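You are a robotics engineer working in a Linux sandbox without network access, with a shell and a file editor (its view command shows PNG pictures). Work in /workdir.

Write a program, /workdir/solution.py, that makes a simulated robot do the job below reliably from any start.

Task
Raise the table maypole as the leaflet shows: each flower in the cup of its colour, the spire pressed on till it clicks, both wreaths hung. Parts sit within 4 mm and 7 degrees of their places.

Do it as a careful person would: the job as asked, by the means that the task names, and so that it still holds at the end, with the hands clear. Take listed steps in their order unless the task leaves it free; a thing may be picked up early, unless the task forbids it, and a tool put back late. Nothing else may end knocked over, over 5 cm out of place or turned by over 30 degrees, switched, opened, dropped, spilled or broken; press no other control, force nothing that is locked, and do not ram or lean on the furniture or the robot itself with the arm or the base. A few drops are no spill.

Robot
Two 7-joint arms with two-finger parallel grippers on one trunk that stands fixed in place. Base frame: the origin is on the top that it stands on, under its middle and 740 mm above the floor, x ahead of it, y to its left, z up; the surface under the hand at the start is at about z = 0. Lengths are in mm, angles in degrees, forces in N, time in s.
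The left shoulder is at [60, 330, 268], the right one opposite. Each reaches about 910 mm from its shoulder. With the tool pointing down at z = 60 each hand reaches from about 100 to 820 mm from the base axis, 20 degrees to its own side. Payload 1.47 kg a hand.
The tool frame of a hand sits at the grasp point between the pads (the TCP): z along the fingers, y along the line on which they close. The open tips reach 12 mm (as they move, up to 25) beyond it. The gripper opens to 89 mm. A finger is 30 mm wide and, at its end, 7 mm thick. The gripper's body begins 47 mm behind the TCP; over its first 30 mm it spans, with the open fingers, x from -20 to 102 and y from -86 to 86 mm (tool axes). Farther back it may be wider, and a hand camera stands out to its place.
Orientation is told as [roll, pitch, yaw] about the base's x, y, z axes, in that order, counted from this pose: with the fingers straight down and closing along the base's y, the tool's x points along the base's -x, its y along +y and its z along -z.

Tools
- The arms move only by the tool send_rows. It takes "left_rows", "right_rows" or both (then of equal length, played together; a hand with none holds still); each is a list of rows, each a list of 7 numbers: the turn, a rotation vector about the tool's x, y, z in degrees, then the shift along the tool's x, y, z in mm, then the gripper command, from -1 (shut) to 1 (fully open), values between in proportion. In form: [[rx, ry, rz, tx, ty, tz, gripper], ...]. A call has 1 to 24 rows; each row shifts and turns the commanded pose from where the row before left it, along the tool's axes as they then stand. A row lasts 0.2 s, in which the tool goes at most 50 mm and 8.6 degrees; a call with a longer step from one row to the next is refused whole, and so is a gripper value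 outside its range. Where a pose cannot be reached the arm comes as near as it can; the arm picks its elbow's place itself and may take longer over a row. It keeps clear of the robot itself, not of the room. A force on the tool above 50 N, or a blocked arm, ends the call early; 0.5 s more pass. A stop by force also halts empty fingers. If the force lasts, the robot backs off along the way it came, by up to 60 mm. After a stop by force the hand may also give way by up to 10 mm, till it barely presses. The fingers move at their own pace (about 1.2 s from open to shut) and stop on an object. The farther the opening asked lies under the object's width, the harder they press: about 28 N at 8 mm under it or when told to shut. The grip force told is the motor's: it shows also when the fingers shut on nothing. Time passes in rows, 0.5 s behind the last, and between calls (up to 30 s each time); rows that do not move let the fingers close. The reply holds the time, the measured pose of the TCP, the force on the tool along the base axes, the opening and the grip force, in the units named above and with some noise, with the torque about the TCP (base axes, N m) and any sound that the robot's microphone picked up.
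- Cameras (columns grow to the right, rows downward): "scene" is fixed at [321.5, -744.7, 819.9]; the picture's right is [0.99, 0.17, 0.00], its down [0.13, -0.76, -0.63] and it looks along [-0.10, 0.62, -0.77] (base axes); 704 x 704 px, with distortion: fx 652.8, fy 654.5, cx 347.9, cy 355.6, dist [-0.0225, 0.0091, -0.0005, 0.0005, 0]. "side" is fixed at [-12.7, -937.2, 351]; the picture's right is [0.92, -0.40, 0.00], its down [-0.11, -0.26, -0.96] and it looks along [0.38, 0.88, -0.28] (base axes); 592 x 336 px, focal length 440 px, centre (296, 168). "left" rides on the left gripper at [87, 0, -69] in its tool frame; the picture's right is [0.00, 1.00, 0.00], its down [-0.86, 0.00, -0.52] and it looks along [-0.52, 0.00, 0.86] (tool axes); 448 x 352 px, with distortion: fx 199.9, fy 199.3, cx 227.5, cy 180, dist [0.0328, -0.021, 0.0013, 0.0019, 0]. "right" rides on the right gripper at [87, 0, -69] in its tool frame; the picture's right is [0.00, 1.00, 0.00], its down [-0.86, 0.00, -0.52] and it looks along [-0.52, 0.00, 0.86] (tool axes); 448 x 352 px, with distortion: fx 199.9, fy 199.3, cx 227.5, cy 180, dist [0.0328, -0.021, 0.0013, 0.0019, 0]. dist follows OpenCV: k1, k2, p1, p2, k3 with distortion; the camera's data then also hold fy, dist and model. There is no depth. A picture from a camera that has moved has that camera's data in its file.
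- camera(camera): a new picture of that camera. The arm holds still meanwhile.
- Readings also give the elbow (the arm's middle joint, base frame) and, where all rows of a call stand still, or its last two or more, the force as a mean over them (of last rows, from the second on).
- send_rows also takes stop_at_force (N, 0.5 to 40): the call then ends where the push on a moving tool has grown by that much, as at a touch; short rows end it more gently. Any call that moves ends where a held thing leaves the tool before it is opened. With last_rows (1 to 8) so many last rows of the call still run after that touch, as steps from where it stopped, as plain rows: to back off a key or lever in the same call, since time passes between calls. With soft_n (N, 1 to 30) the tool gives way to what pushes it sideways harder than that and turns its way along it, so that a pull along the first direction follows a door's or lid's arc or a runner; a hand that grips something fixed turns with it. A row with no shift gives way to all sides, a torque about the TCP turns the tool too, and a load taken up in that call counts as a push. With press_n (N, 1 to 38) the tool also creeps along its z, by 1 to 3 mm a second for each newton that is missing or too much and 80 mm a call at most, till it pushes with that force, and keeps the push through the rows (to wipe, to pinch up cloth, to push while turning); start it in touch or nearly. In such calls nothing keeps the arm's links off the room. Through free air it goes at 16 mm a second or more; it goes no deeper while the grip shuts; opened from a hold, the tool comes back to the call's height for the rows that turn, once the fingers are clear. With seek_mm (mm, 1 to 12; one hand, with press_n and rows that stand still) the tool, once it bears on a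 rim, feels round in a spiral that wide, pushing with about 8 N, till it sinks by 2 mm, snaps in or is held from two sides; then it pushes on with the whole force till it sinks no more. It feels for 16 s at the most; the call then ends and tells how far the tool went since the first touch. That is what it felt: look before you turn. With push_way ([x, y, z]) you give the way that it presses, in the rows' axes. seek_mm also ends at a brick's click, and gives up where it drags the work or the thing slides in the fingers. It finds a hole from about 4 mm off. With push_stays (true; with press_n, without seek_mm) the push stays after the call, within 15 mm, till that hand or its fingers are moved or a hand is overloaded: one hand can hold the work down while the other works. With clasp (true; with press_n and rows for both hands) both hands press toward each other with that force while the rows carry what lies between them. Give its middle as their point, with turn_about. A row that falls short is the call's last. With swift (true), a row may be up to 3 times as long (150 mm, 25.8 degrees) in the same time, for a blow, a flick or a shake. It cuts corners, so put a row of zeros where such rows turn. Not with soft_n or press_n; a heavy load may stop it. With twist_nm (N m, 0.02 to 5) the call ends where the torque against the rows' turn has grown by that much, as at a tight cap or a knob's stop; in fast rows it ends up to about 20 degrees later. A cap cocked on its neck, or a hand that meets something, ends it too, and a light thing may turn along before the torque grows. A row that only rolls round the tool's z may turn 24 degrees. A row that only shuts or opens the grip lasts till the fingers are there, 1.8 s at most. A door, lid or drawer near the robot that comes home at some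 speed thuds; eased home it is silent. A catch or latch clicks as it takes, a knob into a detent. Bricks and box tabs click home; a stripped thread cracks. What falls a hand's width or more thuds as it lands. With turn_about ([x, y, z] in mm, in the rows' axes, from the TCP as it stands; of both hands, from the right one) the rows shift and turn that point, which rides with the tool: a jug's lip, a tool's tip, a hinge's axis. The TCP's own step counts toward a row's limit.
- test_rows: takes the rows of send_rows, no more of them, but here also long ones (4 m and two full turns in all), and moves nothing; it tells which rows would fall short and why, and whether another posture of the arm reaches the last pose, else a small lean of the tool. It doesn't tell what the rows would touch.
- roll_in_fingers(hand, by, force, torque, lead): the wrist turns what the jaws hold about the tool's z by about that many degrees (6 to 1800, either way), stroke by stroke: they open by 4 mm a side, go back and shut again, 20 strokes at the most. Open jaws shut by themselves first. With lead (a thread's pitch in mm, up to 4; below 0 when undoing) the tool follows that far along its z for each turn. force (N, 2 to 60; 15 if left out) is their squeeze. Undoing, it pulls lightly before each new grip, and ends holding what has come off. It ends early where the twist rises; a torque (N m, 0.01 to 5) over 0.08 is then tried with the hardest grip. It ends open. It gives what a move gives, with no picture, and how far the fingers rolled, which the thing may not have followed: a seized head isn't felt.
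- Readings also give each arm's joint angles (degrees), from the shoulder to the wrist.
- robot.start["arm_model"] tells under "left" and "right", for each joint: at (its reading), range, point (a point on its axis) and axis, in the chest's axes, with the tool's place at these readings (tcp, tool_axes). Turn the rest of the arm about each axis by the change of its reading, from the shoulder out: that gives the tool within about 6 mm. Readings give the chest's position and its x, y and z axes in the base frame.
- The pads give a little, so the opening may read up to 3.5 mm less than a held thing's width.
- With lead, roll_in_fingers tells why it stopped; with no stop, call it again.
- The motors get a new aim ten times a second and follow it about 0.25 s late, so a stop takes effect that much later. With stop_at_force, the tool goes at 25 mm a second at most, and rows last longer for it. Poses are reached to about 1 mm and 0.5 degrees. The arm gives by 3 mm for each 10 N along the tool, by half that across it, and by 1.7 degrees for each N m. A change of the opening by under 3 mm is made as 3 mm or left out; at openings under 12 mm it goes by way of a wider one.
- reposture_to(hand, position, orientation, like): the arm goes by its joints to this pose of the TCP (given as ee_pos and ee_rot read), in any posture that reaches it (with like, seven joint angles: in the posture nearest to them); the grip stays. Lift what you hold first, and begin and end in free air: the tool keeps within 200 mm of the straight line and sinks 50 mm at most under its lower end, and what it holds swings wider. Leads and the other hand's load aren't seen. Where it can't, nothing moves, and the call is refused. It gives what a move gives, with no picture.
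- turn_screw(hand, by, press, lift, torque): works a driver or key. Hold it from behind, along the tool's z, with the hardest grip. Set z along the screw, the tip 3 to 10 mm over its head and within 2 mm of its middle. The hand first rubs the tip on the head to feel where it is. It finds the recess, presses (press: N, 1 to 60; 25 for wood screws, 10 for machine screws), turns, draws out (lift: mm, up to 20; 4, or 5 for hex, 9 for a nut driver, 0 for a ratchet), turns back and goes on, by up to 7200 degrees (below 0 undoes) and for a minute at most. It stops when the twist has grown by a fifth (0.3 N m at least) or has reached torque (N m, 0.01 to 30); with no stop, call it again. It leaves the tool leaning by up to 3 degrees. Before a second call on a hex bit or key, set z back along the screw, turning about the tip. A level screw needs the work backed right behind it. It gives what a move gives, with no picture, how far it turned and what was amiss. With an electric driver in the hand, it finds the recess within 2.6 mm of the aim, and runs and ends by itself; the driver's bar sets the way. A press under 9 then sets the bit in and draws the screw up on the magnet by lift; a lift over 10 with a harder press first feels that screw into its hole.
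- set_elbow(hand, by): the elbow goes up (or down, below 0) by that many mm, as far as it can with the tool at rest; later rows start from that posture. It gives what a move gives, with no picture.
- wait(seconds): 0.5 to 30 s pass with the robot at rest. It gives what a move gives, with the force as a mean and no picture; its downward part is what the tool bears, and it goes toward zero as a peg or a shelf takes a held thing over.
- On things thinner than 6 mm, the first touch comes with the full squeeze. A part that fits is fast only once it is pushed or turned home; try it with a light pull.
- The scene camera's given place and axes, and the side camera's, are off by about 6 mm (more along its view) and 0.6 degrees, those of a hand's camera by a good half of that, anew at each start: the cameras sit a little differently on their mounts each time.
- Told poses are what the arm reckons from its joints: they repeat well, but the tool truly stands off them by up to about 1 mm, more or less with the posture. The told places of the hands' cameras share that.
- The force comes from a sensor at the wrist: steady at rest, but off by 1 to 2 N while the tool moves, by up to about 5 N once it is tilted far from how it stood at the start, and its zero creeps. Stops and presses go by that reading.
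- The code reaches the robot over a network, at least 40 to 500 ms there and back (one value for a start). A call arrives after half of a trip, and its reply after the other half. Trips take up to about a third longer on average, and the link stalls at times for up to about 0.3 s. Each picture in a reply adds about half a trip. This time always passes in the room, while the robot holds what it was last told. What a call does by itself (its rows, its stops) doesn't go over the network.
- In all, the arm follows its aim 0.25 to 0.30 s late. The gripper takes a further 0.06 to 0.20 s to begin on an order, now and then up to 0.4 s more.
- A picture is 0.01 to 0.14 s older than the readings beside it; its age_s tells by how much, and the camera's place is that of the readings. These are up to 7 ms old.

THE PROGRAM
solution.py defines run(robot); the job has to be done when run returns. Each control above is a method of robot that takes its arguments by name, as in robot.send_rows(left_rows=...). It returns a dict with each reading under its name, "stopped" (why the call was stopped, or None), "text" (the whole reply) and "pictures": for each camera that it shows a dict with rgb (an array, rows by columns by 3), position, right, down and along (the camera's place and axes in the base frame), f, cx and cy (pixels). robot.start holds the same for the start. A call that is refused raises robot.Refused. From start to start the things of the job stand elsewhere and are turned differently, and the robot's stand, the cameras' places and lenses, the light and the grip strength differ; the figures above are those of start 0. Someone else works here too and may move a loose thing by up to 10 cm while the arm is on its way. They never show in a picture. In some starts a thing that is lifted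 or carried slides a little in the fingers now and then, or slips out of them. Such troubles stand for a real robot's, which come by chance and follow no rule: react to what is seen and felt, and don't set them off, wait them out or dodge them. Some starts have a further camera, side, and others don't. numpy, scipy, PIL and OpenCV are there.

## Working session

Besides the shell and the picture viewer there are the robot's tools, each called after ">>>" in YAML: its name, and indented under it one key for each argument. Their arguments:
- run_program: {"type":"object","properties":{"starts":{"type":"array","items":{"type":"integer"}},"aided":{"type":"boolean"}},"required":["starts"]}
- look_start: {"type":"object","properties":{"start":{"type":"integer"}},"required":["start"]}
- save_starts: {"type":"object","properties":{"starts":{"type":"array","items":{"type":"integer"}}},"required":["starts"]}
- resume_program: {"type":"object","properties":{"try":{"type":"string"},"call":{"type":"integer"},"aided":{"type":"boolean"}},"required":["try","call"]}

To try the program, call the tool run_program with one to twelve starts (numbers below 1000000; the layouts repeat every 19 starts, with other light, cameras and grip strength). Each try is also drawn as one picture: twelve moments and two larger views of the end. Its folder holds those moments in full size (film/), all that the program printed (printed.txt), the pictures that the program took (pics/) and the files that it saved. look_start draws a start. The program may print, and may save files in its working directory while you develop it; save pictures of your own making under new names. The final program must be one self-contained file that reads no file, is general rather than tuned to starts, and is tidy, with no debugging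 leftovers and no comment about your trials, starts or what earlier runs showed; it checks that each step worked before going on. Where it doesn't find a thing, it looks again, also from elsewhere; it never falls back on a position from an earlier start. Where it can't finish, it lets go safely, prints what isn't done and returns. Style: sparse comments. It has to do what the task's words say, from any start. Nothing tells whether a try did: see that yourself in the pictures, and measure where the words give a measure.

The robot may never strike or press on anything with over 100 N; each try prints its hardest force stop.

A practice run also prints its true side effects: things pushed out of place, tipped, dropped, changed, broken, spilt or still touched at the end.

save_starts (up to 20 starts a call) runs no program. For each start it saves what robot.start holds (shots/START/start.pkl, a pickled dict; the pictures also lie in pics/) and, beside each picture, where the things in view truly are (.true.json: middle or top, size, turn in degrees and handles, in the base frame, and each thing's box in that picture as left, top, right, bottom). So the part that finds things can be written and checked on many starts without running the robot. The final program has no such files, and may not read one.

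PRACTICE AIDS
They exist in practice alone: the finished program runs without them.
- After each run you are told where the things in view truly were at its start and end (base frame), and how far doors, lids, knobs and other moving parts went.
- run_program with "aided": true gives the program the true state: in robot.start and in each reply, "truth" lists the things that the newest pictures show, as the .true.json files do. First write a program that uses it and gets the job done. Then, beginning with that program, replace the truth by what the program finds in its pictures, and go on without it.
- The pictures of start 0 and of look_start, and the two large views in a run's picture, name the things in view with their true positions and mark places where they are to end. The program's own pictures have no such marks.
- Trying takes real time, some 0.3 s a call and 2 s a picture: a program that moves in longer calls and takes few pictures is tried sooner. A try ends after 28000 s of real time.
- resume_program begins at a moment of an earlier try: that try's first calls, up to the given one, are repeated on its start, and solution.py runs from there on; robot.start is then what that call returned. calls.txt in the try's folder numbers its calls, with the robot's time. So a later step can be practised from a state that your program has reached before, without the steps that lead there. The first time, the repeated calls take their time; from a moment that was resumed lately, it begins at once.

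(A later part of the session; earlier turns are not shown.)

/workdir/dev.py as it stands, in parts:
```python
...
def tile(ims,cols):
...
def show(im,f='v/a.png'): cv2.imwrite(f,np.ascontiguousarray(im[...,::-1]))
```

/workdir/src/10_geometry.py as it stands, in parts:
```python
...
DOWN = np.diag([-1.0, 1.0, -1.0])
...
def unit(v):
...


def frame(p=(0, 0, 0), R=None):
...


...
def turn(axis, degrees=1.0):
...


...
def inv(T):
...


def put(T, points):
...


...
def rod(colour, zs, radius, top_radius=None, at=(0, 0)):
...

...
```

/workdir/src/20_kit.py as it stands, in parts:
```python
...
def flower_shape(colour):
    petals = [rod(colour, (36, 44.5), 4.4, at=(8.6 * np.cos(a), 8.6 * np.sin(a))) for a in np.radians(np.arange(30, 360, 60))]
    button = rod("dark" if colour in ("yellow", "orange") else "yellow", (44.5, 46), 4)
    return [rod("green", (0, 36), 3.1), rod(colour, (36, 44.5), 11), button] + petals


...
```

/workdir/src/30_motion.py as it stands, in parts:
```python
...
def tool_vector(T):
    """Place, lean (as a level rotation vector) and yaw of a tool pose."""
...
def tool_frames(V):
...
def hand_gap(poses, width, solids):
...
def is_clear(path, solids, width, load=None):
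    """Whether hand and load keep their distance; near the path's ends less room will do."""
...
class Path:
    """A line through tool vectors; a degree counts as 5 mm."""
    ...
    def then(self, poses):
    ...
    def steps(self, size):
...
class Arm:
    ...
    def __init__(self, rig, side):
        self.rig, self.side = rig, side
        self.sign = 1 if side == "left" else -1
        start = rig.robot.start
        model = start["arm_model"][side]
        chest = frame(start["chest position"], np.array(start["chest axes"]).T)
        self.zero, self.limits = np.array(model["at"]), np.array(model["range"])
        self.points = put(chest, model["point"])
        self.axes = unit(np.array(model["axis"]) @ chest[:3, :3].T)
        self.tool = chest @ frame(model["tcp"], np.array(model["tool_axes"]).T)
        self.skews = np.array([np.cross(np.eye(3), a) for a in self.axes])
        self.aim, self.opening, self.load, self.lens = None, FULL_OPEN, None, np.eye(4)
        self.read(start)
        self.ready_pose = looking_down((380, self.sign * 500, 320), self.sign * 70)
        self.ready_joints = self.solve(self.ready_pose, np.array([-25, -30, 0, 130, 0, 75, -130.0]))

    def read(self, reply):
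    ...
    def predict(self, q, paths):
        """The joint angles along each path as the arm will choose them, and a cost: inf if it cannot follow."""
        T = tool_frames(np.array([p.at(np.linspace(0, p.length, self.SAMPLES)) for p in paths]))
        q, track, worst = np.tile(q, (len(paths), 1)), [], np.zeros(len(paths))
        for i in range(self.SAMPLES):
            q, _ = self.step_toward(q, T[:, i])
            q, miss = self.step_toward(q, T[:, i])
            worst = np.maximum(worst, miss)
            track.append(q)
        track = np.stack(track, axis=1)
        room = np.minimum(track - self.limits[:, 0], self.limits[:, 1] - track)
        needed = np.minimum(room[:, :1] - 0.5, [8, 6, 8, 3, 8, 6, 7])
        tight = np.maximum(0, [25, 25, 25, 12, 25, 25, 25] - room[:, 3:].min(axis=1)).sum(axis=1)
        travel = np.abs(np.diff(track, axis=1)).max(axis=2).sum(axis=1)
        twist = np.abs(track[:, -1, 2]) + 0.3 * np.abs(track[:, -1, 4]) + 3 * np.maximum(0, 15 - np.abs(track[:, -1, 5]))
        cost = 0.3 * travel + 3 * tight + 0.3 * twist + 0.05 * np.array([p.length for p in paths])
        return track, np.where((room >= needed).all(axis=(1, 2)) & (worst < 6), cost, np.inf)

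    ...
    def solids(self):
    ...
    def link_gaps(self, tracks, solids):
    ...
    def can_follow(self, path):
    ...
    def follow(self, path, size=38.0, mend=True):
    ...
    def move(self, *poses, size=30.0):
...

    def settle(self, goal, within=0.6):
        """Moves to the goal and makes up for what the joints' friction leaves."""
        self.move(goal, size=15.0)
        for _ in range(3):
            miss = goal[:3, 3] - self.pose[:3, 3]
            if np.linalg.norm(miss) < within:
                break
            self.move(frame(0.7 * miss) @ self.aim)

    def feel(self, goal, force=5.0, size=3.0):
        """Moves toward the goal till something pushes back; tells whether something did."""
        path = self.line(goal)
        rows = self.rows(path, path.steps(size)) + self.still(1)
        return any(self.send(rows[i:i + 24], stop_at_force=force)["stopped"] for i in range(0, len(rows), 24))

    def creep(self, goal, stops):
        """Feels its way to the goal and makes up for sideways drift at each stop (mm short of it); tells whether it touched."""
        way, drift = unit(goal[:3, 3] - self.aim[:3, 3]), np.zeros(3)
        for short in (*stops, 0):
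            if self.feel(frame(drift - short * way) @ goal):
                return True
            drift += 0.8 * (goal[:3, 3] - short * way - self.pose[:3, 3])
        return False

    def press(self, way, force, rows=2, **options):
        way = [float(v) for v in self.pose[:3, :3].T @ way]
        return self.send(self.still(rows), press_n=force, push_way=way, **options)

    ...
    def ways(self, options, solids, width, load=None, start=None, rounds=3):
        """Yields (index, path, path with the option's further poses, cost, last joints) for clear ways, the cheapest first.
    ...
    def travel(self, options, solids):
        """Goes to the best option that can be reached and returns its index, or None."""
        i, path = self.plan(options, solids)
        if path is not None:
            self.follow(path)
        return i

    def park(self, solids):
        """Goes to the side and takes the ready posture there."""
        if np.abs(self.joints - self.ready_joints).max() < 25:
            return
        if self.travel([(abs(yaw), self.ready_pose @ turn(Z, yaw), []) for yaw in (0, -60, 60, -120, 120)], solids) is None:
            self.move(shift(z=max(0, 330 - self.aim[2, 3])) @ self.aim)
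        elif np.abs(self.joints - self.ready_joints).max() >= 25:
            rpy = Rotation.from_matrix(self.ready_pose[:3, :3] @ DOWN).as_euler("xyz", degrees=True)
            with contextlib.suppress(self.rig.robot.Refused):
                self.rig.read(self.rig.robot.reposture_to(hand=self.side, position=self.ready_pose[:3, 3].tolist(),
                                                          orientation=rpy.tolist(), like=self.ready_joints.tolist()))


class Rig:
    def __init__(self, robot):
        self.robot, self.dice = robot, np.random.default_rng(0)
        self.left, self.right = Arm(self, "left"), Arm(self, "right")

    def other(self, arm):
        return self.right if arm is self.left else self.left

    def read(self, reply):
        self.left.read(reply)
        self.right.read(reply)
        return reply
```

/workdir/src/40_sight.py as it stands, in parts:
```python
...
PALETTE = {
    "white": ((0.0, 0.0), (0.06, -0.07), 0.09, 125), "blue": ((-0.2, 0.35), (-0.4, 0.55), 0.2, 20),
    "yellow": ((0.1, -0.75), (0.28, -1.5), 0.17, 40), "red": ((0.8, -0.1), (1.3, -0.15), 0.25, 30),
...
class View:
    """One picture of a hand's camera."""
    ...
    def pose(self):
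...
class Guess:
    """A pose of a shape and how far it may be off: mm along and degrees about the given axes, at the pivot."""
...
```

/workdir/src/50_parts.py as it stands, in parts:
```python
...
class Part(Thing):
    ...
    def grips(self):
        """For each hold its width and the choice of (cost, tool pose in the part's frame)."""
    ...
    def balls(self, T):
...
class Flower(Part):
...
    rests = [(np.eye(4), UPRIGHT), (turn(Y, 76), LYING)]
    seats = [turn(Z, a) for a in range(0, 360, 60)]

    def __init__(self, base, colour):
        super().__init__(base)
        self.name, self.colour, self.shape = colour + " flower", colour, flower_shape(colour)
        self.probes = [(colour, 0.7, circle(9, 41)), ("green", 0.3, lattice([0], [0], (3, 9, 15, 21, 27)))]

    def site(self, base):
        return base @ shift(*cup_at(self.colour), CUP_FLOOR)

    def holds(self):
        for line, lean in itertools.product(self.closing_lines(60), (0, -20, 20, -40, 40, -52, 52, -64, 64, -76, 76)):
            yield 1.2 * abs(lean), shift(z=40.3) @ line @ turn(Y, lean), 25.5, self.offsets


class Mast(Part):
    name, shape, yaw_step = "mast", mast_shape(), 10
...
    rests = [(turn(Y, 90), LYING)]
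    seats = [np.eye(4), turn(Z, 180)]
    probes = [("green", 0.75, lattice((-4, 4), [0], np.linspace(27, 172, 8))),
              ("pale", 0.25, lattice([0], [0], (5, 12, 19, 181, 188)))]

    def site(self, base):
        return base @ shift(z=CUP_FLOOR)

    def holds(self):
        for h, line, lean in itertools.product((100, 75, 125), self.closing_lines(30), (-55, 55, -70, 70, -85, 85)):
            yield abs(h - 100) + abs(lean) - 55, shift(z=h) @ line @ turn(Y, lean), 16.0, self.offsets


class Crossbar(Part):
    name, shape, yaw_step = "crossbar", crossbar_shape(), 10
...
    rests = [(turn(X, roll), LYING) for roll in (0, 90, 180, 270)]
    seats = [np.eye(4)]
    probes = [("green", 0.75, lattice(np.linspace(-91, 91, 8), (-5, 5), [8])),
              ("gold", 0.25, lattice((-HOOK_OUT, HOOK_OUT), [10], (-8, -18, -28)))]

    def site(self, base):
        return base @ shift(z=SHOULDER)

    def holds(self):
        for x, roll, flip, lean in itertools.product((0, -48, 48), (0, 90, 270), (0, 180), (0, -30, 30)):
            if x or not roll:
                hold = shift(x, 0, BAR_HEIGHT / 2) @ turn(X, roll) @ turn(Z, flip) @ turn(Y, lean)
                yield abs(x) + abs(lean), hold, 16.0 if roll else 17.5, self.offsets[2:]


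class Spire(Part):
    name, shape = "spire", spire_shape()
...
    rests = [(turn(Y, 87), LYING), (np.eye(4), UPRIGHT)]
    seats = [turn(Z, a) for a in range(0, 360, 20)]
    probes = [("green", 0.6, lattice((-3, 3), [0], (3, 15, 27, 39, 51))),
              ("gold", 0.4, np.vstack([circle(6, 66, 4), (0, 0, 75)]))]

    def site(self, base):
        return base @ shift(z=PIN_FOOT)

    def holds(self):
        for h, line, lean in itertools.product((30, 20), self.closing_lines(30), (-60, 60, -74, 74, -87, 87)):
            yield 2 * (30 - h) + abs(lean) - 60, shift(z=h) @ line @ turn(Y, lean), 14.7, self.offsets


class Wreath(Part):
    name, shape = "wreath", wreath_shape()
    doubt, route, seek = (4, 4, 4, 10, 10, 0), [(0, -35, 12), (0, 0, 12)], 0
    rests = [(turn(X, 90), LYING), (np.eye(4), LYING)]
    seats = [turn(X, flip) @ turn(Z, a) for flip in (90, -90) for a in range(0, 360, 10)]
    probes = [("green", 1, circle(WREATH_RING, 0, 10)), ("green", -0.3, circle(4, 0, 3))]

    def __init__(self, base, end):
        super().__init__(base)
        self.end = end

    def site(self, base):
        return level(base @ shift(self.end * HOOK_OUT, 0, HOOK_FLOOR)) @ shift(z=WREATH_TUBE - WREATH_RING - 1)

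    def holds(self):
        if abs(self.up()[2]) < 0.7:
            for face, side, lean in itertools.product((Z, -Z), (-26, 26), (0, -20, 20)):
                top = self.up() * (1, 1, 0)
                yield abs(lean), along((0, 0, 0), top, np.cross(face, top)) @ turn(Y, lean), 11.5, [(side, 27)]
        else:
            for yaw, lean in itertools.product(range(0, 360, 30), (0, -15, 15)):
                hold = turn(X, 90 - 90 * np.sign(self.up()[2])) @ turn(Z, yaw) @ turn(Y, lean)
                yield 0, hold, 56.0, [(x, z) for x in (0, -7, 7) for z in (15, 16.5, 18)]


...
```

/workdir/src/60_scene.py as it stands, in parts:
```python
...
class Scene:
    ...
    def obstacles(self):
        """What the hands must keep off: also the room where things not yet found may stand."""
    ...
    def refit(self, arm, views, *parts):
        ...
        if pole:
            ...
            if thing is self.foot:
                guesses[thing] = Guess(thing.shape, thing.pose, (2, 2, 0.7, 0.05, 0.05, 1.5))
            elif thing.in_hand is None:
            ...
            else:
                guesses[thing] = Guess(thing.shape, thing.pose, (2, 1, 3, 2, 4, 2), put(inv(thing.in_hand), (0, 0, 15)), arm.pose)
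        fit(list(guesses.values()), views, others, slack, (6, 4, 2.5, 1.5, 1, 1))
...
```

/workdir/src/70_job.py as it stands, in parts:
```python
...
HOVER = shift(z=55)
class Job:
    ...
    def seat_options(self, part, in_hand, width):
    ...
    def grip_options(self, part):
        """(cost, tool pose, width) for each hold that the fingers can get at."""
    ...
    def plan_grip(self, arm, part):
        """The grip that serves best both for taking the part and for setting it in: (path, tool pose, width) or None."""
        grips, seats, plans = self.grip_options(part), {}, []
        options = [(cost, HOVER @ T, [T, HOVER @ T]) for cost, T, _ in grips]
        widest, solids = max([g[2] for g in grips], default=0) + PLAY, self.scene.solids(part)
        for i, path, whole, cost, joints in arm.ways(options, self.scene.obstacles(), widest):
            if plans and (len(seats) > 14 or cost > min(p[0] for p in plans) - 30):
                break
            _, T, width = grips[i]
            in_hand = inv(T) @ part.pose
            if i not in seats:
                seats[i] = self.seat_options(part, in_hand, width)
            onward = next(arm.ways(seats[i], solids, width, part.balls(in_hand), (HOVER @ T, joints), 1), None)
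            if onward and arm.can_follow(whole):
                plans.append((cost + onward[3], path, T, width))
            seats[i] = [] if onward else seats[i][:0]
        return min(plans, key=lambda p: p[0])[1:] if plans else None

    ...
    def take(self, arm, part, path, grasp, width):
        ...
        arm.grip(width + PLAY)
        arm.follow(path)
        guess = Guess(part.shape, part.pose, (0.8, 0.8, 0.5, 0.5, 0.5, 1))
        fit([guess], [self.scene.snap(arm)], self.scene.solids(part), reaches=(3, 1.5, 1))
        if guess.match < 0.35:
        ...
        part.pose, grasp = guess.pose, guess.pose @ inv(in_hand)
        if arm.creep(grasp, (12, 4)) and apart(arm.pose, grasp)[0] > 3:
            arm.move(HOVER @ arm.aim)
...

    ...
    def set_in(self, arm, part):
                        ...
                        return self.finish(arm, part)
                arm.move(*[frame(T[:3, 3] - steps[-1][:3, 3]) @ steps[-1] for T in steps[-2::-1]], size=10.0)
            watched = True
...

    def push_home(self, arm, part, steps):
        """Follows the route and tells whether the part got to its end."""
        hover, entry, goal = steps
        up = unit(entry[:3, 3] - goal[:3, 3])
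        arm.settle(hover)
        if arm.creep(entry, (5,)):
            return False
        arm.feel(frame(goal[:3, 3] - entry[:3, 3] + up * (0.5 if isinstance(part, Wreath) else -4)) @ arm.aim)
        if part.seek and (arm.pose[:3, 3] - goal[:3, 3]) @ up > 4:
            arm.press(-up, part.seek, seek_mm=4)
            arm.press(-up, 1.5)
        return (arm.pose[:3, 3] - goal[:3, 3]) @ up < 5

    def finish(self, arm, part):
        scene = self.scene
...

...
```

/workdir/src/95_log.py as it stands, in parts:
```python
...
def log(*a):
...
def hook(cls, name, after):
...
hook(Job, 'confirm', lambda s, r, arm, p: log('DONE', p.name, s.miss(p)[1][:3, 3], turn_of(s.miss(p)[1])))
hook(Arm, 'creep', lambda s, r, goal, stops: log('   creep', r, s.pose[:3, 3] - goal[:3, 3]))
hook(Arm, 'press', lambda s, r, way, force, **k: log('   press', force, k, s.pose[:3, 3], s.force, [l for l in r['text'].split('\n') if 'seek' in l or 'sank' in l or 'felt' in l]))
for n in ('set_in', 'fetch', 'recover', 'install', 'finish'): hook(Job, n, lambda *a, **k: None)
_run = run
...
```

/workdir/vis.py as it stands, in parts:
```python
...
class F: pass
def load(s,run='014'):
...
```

```bash
cd /workdir && cut -c1-190 runs/015_start7/log.txt | awk 'NR<=42 || /mast/ || NR>125'; tail -5 runs/015_start7/calls.txt | cut -c1-400
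```

```text
    7    0 #5    reposture left
   23    1 #23    reposture right
   32    3 #38 find leaflet True [6, 7, 8, 9] 0.44 0.64 (array([642.5, -83.2]), -90)
   32    4 #38 find foot True [6, 7, 8, 9] 0.47 0.62 foot@[363. -75.  22.] err[-2.5 -2.3 -0.5] tilt 0.0/0 yaw 57/57.0
   32    6 #38 find flower board True [6, 7, 8, 9] 0.42 0.69 (array([389.1, 216.3]), -90)
   32    7 #38 find pole board True [6, 7, 8, 9] 0.53 0.70 (array([ 343.7, -383.5]), -90)
   51    8 #53 calib left [10, 11, 12, 13, 14] [-0.8 -0.7 11. ] [ 0.  0. -0.] foot@[365. -74.  22.] err[-0.3 -0.8 -0.5] tilt 0.0/0 yaw 57/57.0
   70    9 #70 calib right [15, 16, 17, 18, 19] [ 1.  -1.8  2.4] [-0.3  0.3 -0.3] foot@[364. -73.  22.] err[-1.4 -0.3 -0.5] tilt 0.0/0 yaw 57/57.0
   70   12 #70 find spire True [16, 17, 18, 19] 0.41 0.58 spire@[486. 233.  20.] err[-2.1  0.1  1.2] tilt 84.7/87 yaw -29/74.0
   70   14 #70 find white flower True [16, 17, 18, 19] 0.27 0.59 white flower@[478. 168.  33.] err[-1.2  0.2  1.1] tilt 1.2/0 yaw 112/-128.0
   70   17 #70 find blue flower True [16, 17, 18, 19] 0.33 0.61 blue flower@[321. 187.  33.] err[-1.2  0.4  1.2] tilt 2.2/0 yaw -2/116.0
   70   20 #70 find yellow flower True [16, 17, 18, 19] 0.44 0.73 yellow flower@[381. 202.  33.] err[-1.4  0.6  0.7] tilt 2.9/0 yaw -13/-133.0
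   70   21 #70 find red flower True [16, 17, 18, 19] 0.40 0.71 red flower@[216. 227.  24.] err[-0.1 -1.   1.3] tilt 0.8/0 yaw 36/-143.0
   70   24 #70 find purple flower True [16, 17, 18, 19] 0.28 0.56 purple flower@[405. 140.  34.] err[-1.5  0.   1.6] tilt 1.2/0 yaw -137/165.0
   70   27 #70 find orange flower True [16, 17, 18, 19] 0.40 0.66 orange flower@[438. 275.  33.] err[-1.6  0.4  0.6] tilt 3.2/0 yaw 95/95.0
   70   29 #70 find pink flower True [16, 17, 18, 19] 0.32 0.61 pink flower@[203. 318.  24.] err[0.1 0.5 0.7] tilt 2.9/0 yaw 22/-98.0
  101   31 #81 find white flower True [20, 21, 22] 0.55 0.92 white flower@[479. 167.  33.] err[-0.1 -0.6  0.7] tilt 0.5/0 yaw -8/-128.0
  101   31 #82 grip left (array([478.9, 167.7,  61.5,  -0.4,   0.1,  81.6]), array([-0. ,  0. , 22.6]))
  112   32 #88    creep False [ 0.2 -0.  -0.3]
  115   32 #90 took white flower 24.9 [ -8.4   6.   29.7 130.5  -3.5  44.3 -74.5]
  118   32 #93   refit [24] 0.83/403 foot@[365. -74.  22.] err[-0.2 -0.9 -0.5] tilt 0.0/0 yaw 57/57.0 [1.3 0.2]
  118   32 #93   refit [24] 0.43/105 white flower@[ 412. -106.   73.] err[ 0.  -1.   0.7] tilt 1.0/1 yaw -63/177.0 [0.7 0.9]
  118   32 #93   miss True [-0.6  0.8 28.7] [-0.4 -0.9  0.3]
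  124   32 #98    creep False [-0.3  0.   0.1]
  126   32 #99   push True [ 413.3 -105.2   72.1   -0.5    0.7   26.8] [-0.7 -0.7  1. ] [-0.4  0.6  0.4]
  126   32 #100   refit [25] 0.75/386 foot@[365. -74.  22.] err[-0.3 -1.  -0.2] tilt 0.0/0 yaw 57/57.0 [0.3 0. ]
  126   32 #100   refit [25] 0.32/90 white flower@[ 413. -106.   45.] err[-0.5 -0.4  1. ] tilt 0.2/0 yaw -63/177.0 [0.4 0.4]
  126   32 #100   miss False [-0.8  0.3  0.7] [ 0.2 -0.  -0. ]
  129   32 #103   refit [26] 0.83/397 foot@[365. -74.  22.] err[-0.3 -1.  -0.3] tilt 0.0/0 yaw 57/57.0 [0. 0.]
  129   32 #103   refit [26] 0.85/84 white flower@[ 413. -106.   45.] err[-0.2 -0.2  1.1] tilt 0.3/0 yaw -64/177.0 [0.4 0.7]
  129   32 #103 DONE white flower [-0.5  0.1  0.9] [-0.1 -0.3 -0.7]
  138   34 #113 find blue flower True [27, 28, 29] 0.64 0.94 blue flower@[322. 186.  33.] err[-0.2 -0.6  0.5] tilt 0.4/0 yaw -3/116.0
  138   35 #119 grip left (array([322.1, 190.5,  60.6, -20.4,   1.4,  86.6]), array([-3.8,  0. , 21.9]))
  150   35 #125    creep False [-0.1 -0.3  0.2]
  153   35 #127 took blue flower 24.9 [  -2.6  -28.3   20.8  163.6   42.7   46.9 -108. ]
  156   35 #130   refit [31] 0.84/323 foot@[365. -74.  22.] err[ 0.1 -1.1  0. ] tilt 0.0/0 yaw 57/57.0 [0.5 0.1]
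  156   35 #130   refit [31] 0.84/89 blue flower@[419. -56.  71.] err[ 0.4 -0.5 -0.1] tilt 1.1/1 yaw -4/116.0 [0.3 1.1]
  156   35 #130   miss True [-0.2  1.3 26.3] [ 0.9  0.6 -0.5]
  163   35 #136    creep False [-0.3 -0.2 -0.1]
  165   35 #137   push True [419.8 -51.8  73.2 -19.9   0.   86.9] [ 0.1 -0.4 -0.2] [-0.1  0.1  0.3]
  165   35 #138   refit [32] 0.81/308 foot@[365. -74.  22.] err[-0.1 -1.   0.2] tilt 0.0/0 yaw 57/57.0 [0.2 0.1]
  165   35 #138   refit [32] 0.89/76 blue flower@[420. -57.  45.] err[ 0.9 -0.6  0.7] tilt 0.1/1 yaw -4/117.0 [0.5 0.2]
  398   53 #319 DONE pink flower [-2.1  0.4  0.5] [0.6 0.9 0.9]
  405   53 #322    reposture left
  412   55 #331 find mast True [69, 70, 71] 0.47 0.72 mast@[ 276. -382.   24.] err[-0.5  2.8 -0.5] tilt 89.7/90 yaw -177/180.0
  412   56 #343 grip right (array([ 276.5, -385.2,   40. ,   19.7,    0.1,  -89.8]), array([ 4.6,  0. , 18.2]))
  425   56 #349    creep False [-0.1  0.1  0.5]
  428   56 #351 took mast 15.9 [ -13.2  -31.9  -18.1  168.8   10.2   51.5 -125.2]
  443   58 #361   refit [75, 73, 74] 0.74/815 foot@[362. -74.  22.] err[-1.9 -0.1 -0.3] tilt 0.1/0 yaw 56/56.0 [1.8 0.1]
  443   58 #361   refit [75, 73, 74] 0.78/243 mast@[364. -74. 160.] err[-0.8 -0.5 -0.1] tilt 0.5/0 yaw -123/-124.0 [0.9 0.8]
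  443   58 #361   miss True [ 0.6 -1.1 36.2] [0.5 0.1 0.7]
  451   58 #367    creep False [ 0.3 -0.4  0. ]
  453   58 #368   push True [ 369.4  -59.7  125.9  -62.1   32.6 -118.1] [ 0.3  0.1 -0.4] [-0.7  2.   0.1]
  453   58 #370   refit [77, 76] 0.67/387 foot@[363. -73.  22.] err[-1.5  0.7 -0.2] tilt 0.1/0 yaw 57/56.0 [1.  0.4]
  453   58 #370   refit [77, 76] 0.67/58 mast@[361. -75. 123.] err[-1.5 -1.4 -1.1] tilt 0.6/1 yaw -123/-124.0 [0.7 0.7]
  453   58 #370   miss True [-1.3 -0.3 -0.9] [-0.  -0.7 -0.1]
  459   59 #375   refit [78, 79] 0.69/562 foot@[362. -74.  22.] err[-1.8  0.4 -0.3] tilt 0.1/0 yaw 56/56.0 [0.4 0.3]
  459   59 #375   refit [78, 79] 0.71/192 mast@[363. -74. 124.] err[-0.9 -0.2 -0.4] tilt 0.5/0 yaw -123/-124.0 [0.8 1. ]
  459   59 #375 DONE mast [-0.7 -0.4 -0.1] [0.3 0.2 0.1]
  462   59 #376 TROUBLE in fetch the left arm fell short
  463   60 #377 TROUBLE in fetch the left arm fell short
  464   60 #378 TROUBLE in fetch the left arm fell short
  466   61 #379 TROUBLE in fetch the left arm fell short
  467   62 #380 TROUBLE in fetch the left arm fell short
  468   62 #381 TROUBLE in fetch the left arm fell short
  468   62 #381 TROUBLE in install the crossbar could not be put in place
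377 463.0 s send_rows
378 464.3 s send_rows
379 465.8 s send_rows
380 467.2 s send_rows
381 468.5 s send_rows
```

```bash
cd /workdir && cut -c1-170 runs/015_start7/log.txt | awk 'NR>42 && NR<=125' | grep -v "refit.*foot" | cut -c12-; cat > replay.py <<'E'
from vis import *
import sys
def state(run,i=-1):
    d=glob.glob(f'runs/{run}*')[0]; s=int(d.split('start')[1].split('_')[0])
    r=F(); r.start=pickle.load(open(f'shots/{s%19}/start.pkl','rb')); r.Refused=KeyError; r.test_rows=lambda **k:{'text':''}
    j=Job(r); S=pickle.load(open(d+'/snaps.pkl','rb'))
    def at(i):
        p=S[i]
        for k,a in enumerate((j.rig.left,j.rig.right)): a.joints,a.pose,a.aim,a.width,a.lens,a.load=p['joints'][k],p['poses'][k],p['poses'][k],p['widths'][k],p['lens'][k],None
        for t,(P,se,H) in zip(j.scene.furniture+j.scene.parts,p['things']):
            t.pose=P
            if se is not None: t.seated,t.in_hand=se,H
    def view(k):
        at(k); v=View(S[k]['pic'],getattr(j.rig,S[k]['side'])); v.raw=S[k]['pic']['rgb']; v.index=k; at(i); return v
    at(i); return j,view,S
E
python - <<'E'
from replay import *
j,view,S=state('015',79); L,R=j.rig.left,j.rig.right
print(L.joints,tool_vector(L.pose),L.limits.T,L.ready_joints); print(R.joints,tool_vector(R.pose))
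so=j.scene.obstacles()
print(L.link_gaps(L.joints[None],so),L.link_gaps(L.joints[None],R.solids()),hand_gap([L.pose],88,so),hand_gap([L.pose],88,R.solids()))
o=[(abs(yaw), L.ready_pose @ turn(Z, yaw), []) for yaw in (0, -60, 60, -120, 120)]
for w in itertools.islice(L.ways(o,so,88),5): print(w[0],w[1].knots,w[3],w[4])
show(tile([view(k).raw for k in (24,25,73,74,75,78)],3))
E
```

```text
#138   miss True [-0.6 -0.2  0. ] [-0.  -0.1 -0.2]
#141   refit [33] 0.92/81 blue flower@[420. -56.  45.] err[ 1.  -0.2  1.2] tilt 0.4/0 yaw -3/117.0 [0.6 0.5]
#141 DONE blue flower [-0.2 -0.1  0.6] [-0.4  0.1  0.1]
#151 find yellow flower True [34, 35, 36] 0.53 0.84 yellow flower@[382. 201.  33.] err[ 0.  -0.1  0.6] tilt 1.0/0 yaw 47/-133.0
#157 grip left (array([382.1, 200.5,  61.4,   0.9,   0.2,  16.7]), array([ 0. , -0. , 22.6]))
#163    creep False [-0.4 -0.1 -0.2]
#165 took yellow flower 24.9 [   2.9  -13.8   19.7  150.7    5.7   42.8 -145.3]
#168   refit [38] 0.68/115 yellow flower@[385. -21.  71.] err[ 0.1 -0.4 -0. ] tilt 0.8/0 yaw -3/177.0 [0.9 1. ]
#168   miss True [-1.5 -1.3 26.9] [0.7 0.3 0.5]
#171    creep False [-0.4 -0.5 -0. ]
#172   push True [383.6 -18.5  73.4  -0.1  -0.6 -34. ] [ 0.7 -0.8 -0.3] [-0.7  0.4 -0.1]
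#173   refit [39] 0.68/103 yellow flower@[386. -21.  43.] err[ 0.6 -1.6 -0.5] tilt 0.5/0 yaw -3/176.0 [1.  0.6]
#173   miss True [-0.6 -1.3 -0.4] [-0.2  0.5 -0.1]
#176   refit [40] 0.83/89 yellow flower@[385. -20.  45.] err[ 0.1 -1.2  0.6] tilt 2.4/0 yaw -3/176.0 [1.2 2.2]
#176 DONE yellow flower [-0.7 -1.6  0.8] [-2.4  0.3 -0.2]
#187 find red flower True [41, 42, 43] 0.59 0.91 red flower@[216. 228.  23.] err[ 0.2 -0.4  0.4] tilt 0.5/0 yaw 97/-143.0
#191 grip left (array([ 220.3,  228. ,   51.5,   -2.3,   20.3, -172.7]), array([ 3.8, -0. , 21.9]))
#197    creep False [ 0.3 -0.3  0.2]
#199 took red flower 24.9 [ 24.9 -32.3  -3.3 166.2   8.8  64.   24.3]
#202   refit [45] 0.53/129 red flower@[335. -24.  73.] err[-0.5  0.3  1.7] tilt 0.5/0 yaw 116/-123.0 [1.  0.7]
#202   miss True [-0.4  0.3 28.4] [ 0.1  0.5 -0.4]
#206    creep False [-0.2 -1.   0.1]
#207   push True [ 337.8  -22.5   71.9   -8.5   17.5 -153.2] [ 0.  -0.3  0.5] [-0.4  0.4 -0.4]
#208   refit [46] 0.49/107 red flower@[334. -24.  45.] err[-1.2  0.3  1. ] tilt 0.8/1 yaw 117/-124.0 [1.2 0.7]
#208   miss True [-0.6  0.9  0.4] [ 0.7  0.1 -0.1]
#211   refit [47] 0.91/103 red flower@[333. -24.  44.] err[-1.9 -0.1 -0.1] tilt 0.6/0 yaw 116/-124.0 [1.2 0.7]
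#211 DONE red flower [-1.3  1.1 -0.5] [ 0.4 -0.4 -0.3]
#221 find purple flower True [48, 49, 50] 0.59 0.91 purple flower@[406. 140.  33.] err[-0.4 -0.1  0.6] tilt 0.4/0 yaw 105/165.0
#222 grip left (array([ 405.5,  140.1,   61.4,   -0.4,   -0.2, -104.8]), array([-0. , -0. , 22.6]))
#228    creep False [-0.2  0.9 -0.5]
#230 took purple flower 25.2 [ 17.3  -4.7  11.3 142.2   1.9  42.3 102.3]
#233   refit [52] 0.75/115 purple flower@[308. -65.  73.] err[-0.3  0.8  0.9] tilt 1.2/1 yaw 57/117.0 [0.3 1.2]
#233   miss True [ 0.3 -0.6 28.4] [-1.2  0.1  0.1]
#239    creep False [ 0.1  0.2 -0.1]
#241    stopped send_rows stopped in row 2 (left hand): it sank and bears again, or is held from two sides; the commanded pose is now the measured one
#241    press 6 {'seek_mm': 4} [309.1 -64.9  73. ] [-1.2  0.7  2.9] ['stopped in row 2 (left hand): it sank and bears again, or is held from two sides; the com
#242    press 1.5 {} [309.2 -65.1  73. ] [-1.   0.3  1.1] []
#242   push True [ 308.7  -65.6   72.8    0.6    1.  -153.4] [0.5 0.5 0.2] [-1.   0.3  1.1]
#243   refit [53] 0.77/106 purple flower@[308. -65.  45.] err[-0.3  0.6  0.5] tilt 0.5/1 yaw 57/117.0 [0.4 0.3]
#243   miss True [ 0.  -0.1  0.1] [0.1 0.4 0.4]
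#246   refit [54] 0.89/91 purple flower@[307. -65.  44.] err[-0.7  0.6  0.3] tilt 0.5/0 yaw 57/117.0 [0.4 0.2]
#246 DONE purple flower [-0.1  0.  -0.2] [-0.   0.5  0.3]
#256 find orange flower True [55, 56, 57] 0.59 0.90 orange flower@[440. 275.  33.] err[-0.4 -0.2  0.9] tilt 0.5/0 yaw -85/95.0
#261 grip left (array([ 439.9,  274.7,   61.7,    0.1,    0.5, -114.8]), array([ 0. , -0. , 22.6]))
#267    creep False [-0.3  0.7  0.5]
#269 took orange flower 24.9 [  8.3  -6.2  -0.2 143.7  -0.3  43.   73.5]
#272   refit [59] 0.61/113 orange flower@[ 321. -113.   70.] err[0.2 0.3 0.6] tilt 1.8/2 yaw 177/-3.0 [1.5 1.9]
#272   miss True [-1.2  1.9 25.8] [-0.1  1.8  0.1]
#277    creep False [ 0.1 -0.3 -0.6]
#279    press 6 {'seek_mm': 4} [ 319.6 -114.3   71.2] [-0.3 -0.   4.6] []
#280    press 1.5 {} [ 319.6 -114.1   71.2] [ 5.5 -4.3  2.1] []
#280   push True [ 324.2 -115.3   73.7    1.7   -0.9  146.8] [-4.6  1.2 -2.5] [ 5.5 -4.3  2.1]
#281   refit [60] 0.55/97 orange flower@[ 318. -112.   43.] err[-2.6  1.2 -0.8] tilt 2.1/5 yaw 177/-3.0 [2.1 1.7]
#281   miss True [-0.8  3.4 -0.9] [-1.9 -1.   1. ]
#285   refit [61] 0.82/92 orange flower@[ 319. -112.   44.] err[-1.7  0.7 -0.5] tilt 1.2/5 yaw 177/-3.0 [0.6 1.2]
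#285 DONE orange flower [-0.6  2.9 -0.1] [-0.7 -1.1  1. ]
#295 find pink flower True [62, 63, 64] 0.62 0.92 pink flower@[203. 318.  24.] err[-0.3  0.7  0.7] tilt 0.4/0 yaw 142/-98.0
#300 grip left (array([206.6, 317. ,  51.8,   3.2,  19.9, 171.8]), array([ 3.8,  0. , 21.9]))
#306    creep False [0.  0.5 0.3]
#308 took pink flower 25.2 [ 10.8 -41.2  -5.2 170.7  -4.2  70.5   1.7]
#311   refit [66] 0.61/127 pink flower@[ 370. -131.   72.] err[0.7 0.3 1.5] tilt 1.1/2 yaw 176/-64.0 [0.8 1.4]
#311   miss True [ 0.6 -1.2 28.8] [-1.   0.5 -0.6]
#314    creep False [-0.2  0.3 -0.2]
#315   push True [ 372.3 -129.7   71.6   -8.1   18.5 -152.7] [ 0.3 -0.4  1.6] [ 0.  -0.1  0. ]
#316   refit [67] 0.41/96 pink flower@[ 367. -132.   45.] err[-1.7  0.2  0.7] tilt 1.8/0 yaw 177/-63.0 [2.5 1.9]
#316   miss True [-2.2  1.   1. ] [0.4 1.7 0. ]
#319   refit [68] 0.90/110 pink flower@[ 368. -132.   44.] err[-1.5 -0.4  0.2] tilt 1.1/1 yaw 177/-63.0 [0.7 1. ]
[ 56.6   6.2 -14.5 177.6 -19.4 -49.5  39.3] [274.1   36.4   89.1  -40.02 -21.92 157.61] [[-175. -116. -175.   -3. -175.  -95. -175.]
 [ 175.  118.  175.  181.  175.  178.  175.]] [ -24.67  -22.71   -2.69  124.1    -1.06   78.58 -136.95]
[ 56.9  78.3 -24.2  24.5  -3.  146.2 -28. ] [ 390.5   -19.7   141.6   -62.66   32.53 -117.82]
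[13.31] [25.] [25.] [17.44]
```

View /workdir/v/a.png

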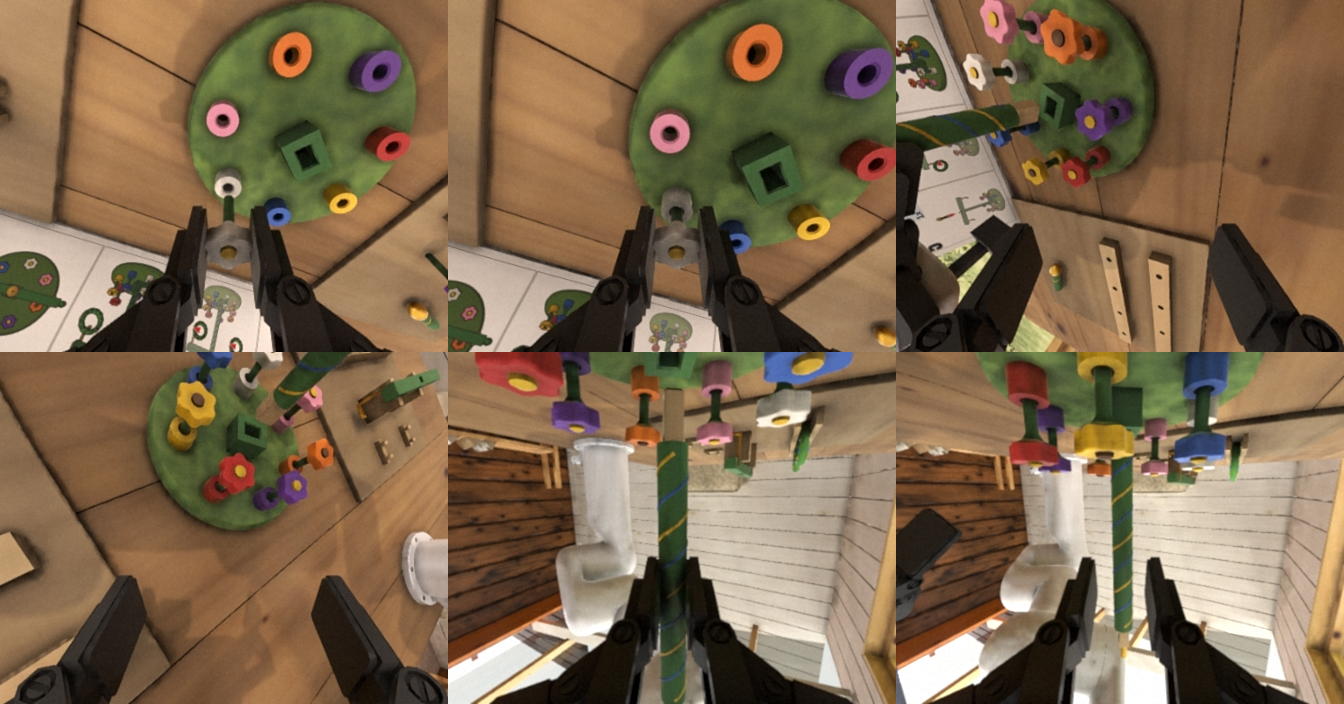

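```bash
cd /workdir && python - <<'E'
def sub(f,*pairs):
    s=open(f).read()
    for a,b in zip(pairs[::2],pairs[1::2]):
        assert a in s,(f,a[:60]); s=s.replace(a,b)
    open(f,'w').write(s)
open('ed.py','w').write('''def sub(f,*pairs):
    f='src/'+f; s=open(f).read()
    for a,b in zip(pairs[::2],pairs[1::2]):
        assert a in s,(f,a[:70]); s=s.replace(a,b)
    open(f,'w').write(s)
def between(f,a,b,new):
    f='src/'+f; s=open(f).read(); i=s.index(a); j=s.index(b,i) if b else len(s)
    open(f,'w').write(s[:i]+new+s[j:])
''')
from ed import *
sub('20_kit.py','(36, 44.5), 4.4','(36.5, 44.9), 4.4','(44.5, 46), 4)','(44.9, 46.2), 4)','rod("green", (0, 36), 3.1), rod(colour, (36, 44.5), 11)','rod("green", (0, 36.5), 3.1), rod(colour, (36.5, 44.9), 11)')
sub('40_sight.py','0.09, 125)','0.09, 85)')
sub('30_motion.py','''        tight = np.maximum(0, [25, 25, 25, 12, 25, 25, 25] - room[:, 3:].min(axis=1)).sum(axis=1)
''','''        tight = (np.maximum(0, 1 - room[:, 3:].min(axis=1) / [30, 30, 30, 18, 30, 30, 30]) ** 2).sum(axis=1)
''','+ 3 * np.maximum(0, 15 - np.abs(track[:, -1, 5]))','+ 5 * np.maximum(0, 20 - track[:, -1, 5])','0.3 * travel + 3 * tight','0.3 * travel + 150 * tight',
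'''        self.read(start)
''','''        self.trail = []
        self.read(start)
''','''            self.follow(path)
        return i
''','''            self.follow(path)
            self.trail.append(path)
        return i

    def retrace(self, solids):
        """Goes back along the last way it came, if that is still clear."""
        if not self.trail:
            return False
        path = Path([tool_vector(self.aim)]).then(tool_frames(self.trail[-1].at(np.r_[0, self.trail.pop().steps(300)][::-1])))
        if not is_clear(path, solids + self.rig.other(self).solids(), self.width):
            return False
        self.follow(path)
        return True
''')
between('30_motion.py','    def park(self','class Rig:','''    def park(self, solids):
        """Goes to the side and takes the ready posture there."""
        if np.abs(self.joints - self.ready_joints).max() < 25:
            return
        spots = [(abs(yaw), self.ready_pose @ turn(Z, yaw), []) for yaw in (0, -60, 60, -120, 120)]
        while self.travel(spots, solids) is None:
            if not self.retrace(solids):
                return
        self.trail = []
        if np.abs(self.joints - self.ready_joints).max() >= 25:
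            rpy = Rotation.from_matrix(self.ready_pose[:3, :3] @ DOWN).as_euler("xyz", degrees=True)
            with contextlib.suppress(self.rig.robot.Refused):
                self.rig.read(self.rig.robot.reposture_to(hand=self.side, position=self.ready_pose[:3, 3].tolist(),
                                                          orientation=rpy.tolist(), like=self.ready_joints.tolist()))


''')
between('30_motion.py','    def settle(self','    def feel(','')
between('30_motion.py','    def creep(self','    def press(','''    def creep(self, goal, within=0.7):
        """Feels its way to the goal, making up for what the joints' friction leaves; tells whether it touched."""
        way, drift = unit(goal[:3, 3] - self.aim[:3, 3]), np.zeros(3)
        for short in (6, 2, 0, 0, 0, 0):
            if self.feel(frame(drift - short * way) @ goal):
                return True
            miss = goal[:3, 3] - short * way - self.pose[:3, 3]
            if not short and np.linalg.norm(miss - 0.7 * (miss @ way) * way) < within:
                break
            drift += 0.8 * miss
        return False

''')
sub('50_parts.py','spins, route, seek = (0, 20, 40), [(0, 0, 28), (0, 0, 16.5)], 6','spins, route = (0, 20, 40), [(0, 0, 28), (0, 0, 15.5)]',
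'spins, route, seek = (0, 45, 90, 135), [(0, 0, 36), (0, 0, 25)], 8','spins, route = (0, 45, 90, 135), [(0, 0, 36), (0, 0, 24)]',
'doubt, route, seek = (4, 4, 4, 10, 6, 6), [(0, 0, 38), (0, 0, 18.5)], 0','doubt, route = (4, 4, 4, 10, 6, 6), [(0, 0, 38), (0, 0, 18)]',
'route, seek = [(0, 0, 25), (0, 0, 15.5)], 0','route = [(0, 0, 26), (0, 0, 15)]',
'doubt, route, seek = (4, 4, 4, 10, 10, 0), [(0, -35, 12), (0, 0, 12)], 0','doubt, route = (4, 4, 4, 10, 10, 0), [(0, -35, 12), (0, 0, 12)]')
sub('60_scene.py','''                guesses[thing] = Guess(thing.shape, thing.pose, (2, 1, 3, 2, 4, 2), put(inv(thing.in_hand), (0, 0, 15)), arm.pose)''',
'''                doubt = (2, 1, 3, 2, 4, 2) if slack else (1.5, 1, 0.1, 0.2, 0.2, 1)
                guesses[thing] = Guess(thing.shape, thing.pose, doubt, put(inv(thing.in_hand), (0, 0, 15)), arm.pose)''','(2, 2, 0.7, 0.05, 0.05, 1.5)','(2, 2, 0.2, 0.03, 0.03, 1.5)')
sub('70_job.py','arm.creep(grasp, (12, 4))','arm.creep(grasp)','''        arm.follow(path)
        guess''','''        arm.follow(path)
        arm.trail.append(path)
        guess''')
between('70_job.py','        for i, path, whole, cost, joints in arm.ways(options, self','        return min(plans','''        for i, path, whole, cost, joints in arm.ways(options, self.scene.obstacles(), widest):
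            if len(tried) > (12 if plans else 40) or plans and cost > min(p[0] for p in plans) - 40:
                break
            if (i, joints[6] > 0) not in tried:
                tried.add((i, joints[6] > 0))
                _, T, width = grips[i]
                in_hand = inv(T) @ part.pose
                seats = self.seat_options(part, in_hand, width)
                onward = next(arm.ways(seats, solids, width, part.balls(in_hand), (HOVER @ T, joints), 1), None)
                if onward and arm.can_follow(whole):
                    plans.append((cost + onward[3], path, T, width))
''')
sub('70_job.py','grips, seats, plans = self.grip_options(part), {}, []','grips, tried, plans = self.grip_options(part), set(), []')
between('70_job.py','    def push_home(','    def finish(','''    def push_home(self, arm, part, steps):
        """Follows the route and tells whether the part got to its end."""
        hover, entry, goal = steps
        up = unit(entry[:3, 3] - goal[:3, 3])
        arm.move(hover, size=10.0)
        if arm.creep(entry, 0.35) and isinstance(part, Wreath):
            return False
        sink = (goal[:3, 3] - arm.pose[:3, 3]) @ up + (0.5 if isinstance(part, Wreath) else -4)
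        arm.feel(frame(sink * up) @ arm.aim, 4)
        return (arm.pose[:3, 3] - goal[:3, 3]) @ up < 6

''')
sub('70_job.py','''                arm.move(*[frame(T[:3, 3] - steps[-1][:3, 3]) @ steps[-1] for T in steps[-2::-1]], size=10.0)''','''                arm.move(*steps[-2::-1], size=10.0)''')
sub('95_log.py',"hook(Arm, 'creep', lambda s, r, goal, stops: log('   creep', r, s.pose[:3, 3] - goal[:3, 3]))","hook(Arm, 'creep', lambda s, r, goal, *a: log('   creep', r, s.pose[:3, 3] - goal[:3, 3]))\nhook(Arm, 'retrace', lambda s, r, *a: log('   retrace', s.side, r))",
", [l for l in r['text'].split('\\n') if 'seek' in l or 'sank' in l or 'felt' in l]))","))")
E
python build.py 95_log.py && python -c "import solution"
```

```text
(no output)
```

>>> run_program:
  starts: [7]
  aided: true

```text
start 7: the program ran to its end; ended at 533 s after 418 calls; force stops 0; side effects: none; picture: runs/016_start7/film.png
truly, at the start (base frame, mm): maypole foot middle [365.0, -73.0, 22.0], turned 57.0 degrees; white wooden flower middle [479.0, 168.0, 32.0], turned -128.0 degrees; blue wooden flower middle [322.0, 187.0, 32.0], turned 116.0 degrees; yellow wooden flower middle [382.0, 201.0, 32.0], turned -133.0 degrees; red wooden flower middle [216.0, 228.0, 23.0], turned -143.0 degrees; purple wooden flower middle [406.0, 140.0, 32.0], turned 165.0 degrees; orange wooden flower middle [440.0, 275.0, 32.0], turned 95.0 degrees; pink wooden flower middle [203.0, 317.0, 23.0], turned -98.0 degrees; maypole mast middle [277.0, -385.0, 25.0], turned 180.0 degrees; crossbar middle [346.0, -382.0, 45.0], turned -90.0 degrees; wooden wreath middle [436.0, -327.0, 37.0], turned -90.0 degrees; wooden wreath middle [436.0, -437.0, 37.0], turned -90.0 degrees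; maypole spire middle [488.0, 233.0, 19.0], turned 74.0 degrees; flower board middle [391.0, 218.0, 12.0], turned -90.0 degrees; maypole leaflet middle [648.0, -82.0, 133.0], turned -90.0 degrees; pole board middle [391.0, -382.0, 27.0], turned -90.0 degrees
truly, at the end (base frame, mm): maypole foot middle [365.0, -73.0, 22.0], turned 57.0 degrees; white wooden flower middle [413.0, -106.0, 44.0], turned 177.0 degrees; blue wooden flower middle [420.0, -56.0, 44.0], turned 117.0 degrees; yellow wooden flower middle [385.0, -19.0, 44.0], turned -64.0 degrees; red wooden flower middle [335.0, -24.0, 44.0], turned -123.0 degrees; purple wooden flower middle [307.0, -66.0, 44.0], turned 117.0 degrees; orange wooden flower middle [473.0, 290.0, 18.0], turned 109.0 degrees; pink wooden flower middle [203.0, 317.0, 23.0], turned -98.0 degrees; maypole mast middle [277.0, -385.0, 25.0], turned 180.0 degrees; crossbar middle [346.0, -382.0, 45.0], turned -90.0 degrees; wooden wreath middle [436.0, -327.0, 37.0], turned -90.0 degrees; wooden wreath middle [436.0, -437.0, 37.0], turned -90.0 degrees; maypole spire middle [488.0, 233.0, 19.0], turned 74.0 degrees; pole board middle [391.0, -382.0, 27.0], turned -90.0 degrees; flower board middle [391.0, 218.0, 12.0], turned -90.0 degrees
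truly, parts that move: right fifth garden window turns from 0 (shut) to 70 (open) degrees: 0 at the start, 0 to 0 on the way, 0 at the end; cake box front wall turns from 90 (shut) to 0 (open) degrees: -0 at the start, -0 to -0 on the way, -0 at the end; cake box inner wall turns from 90 (shut) to 0 (open) degrees: -0 at the start, -0 to -0 on the way, -0 at the end
no way to take the orange flower
no way to take the orange flower
no way to take the orange flower
no way to take the orange flower
no way to take the orange flower
no way to take the orange flower
the orange flower could not be put in place
```

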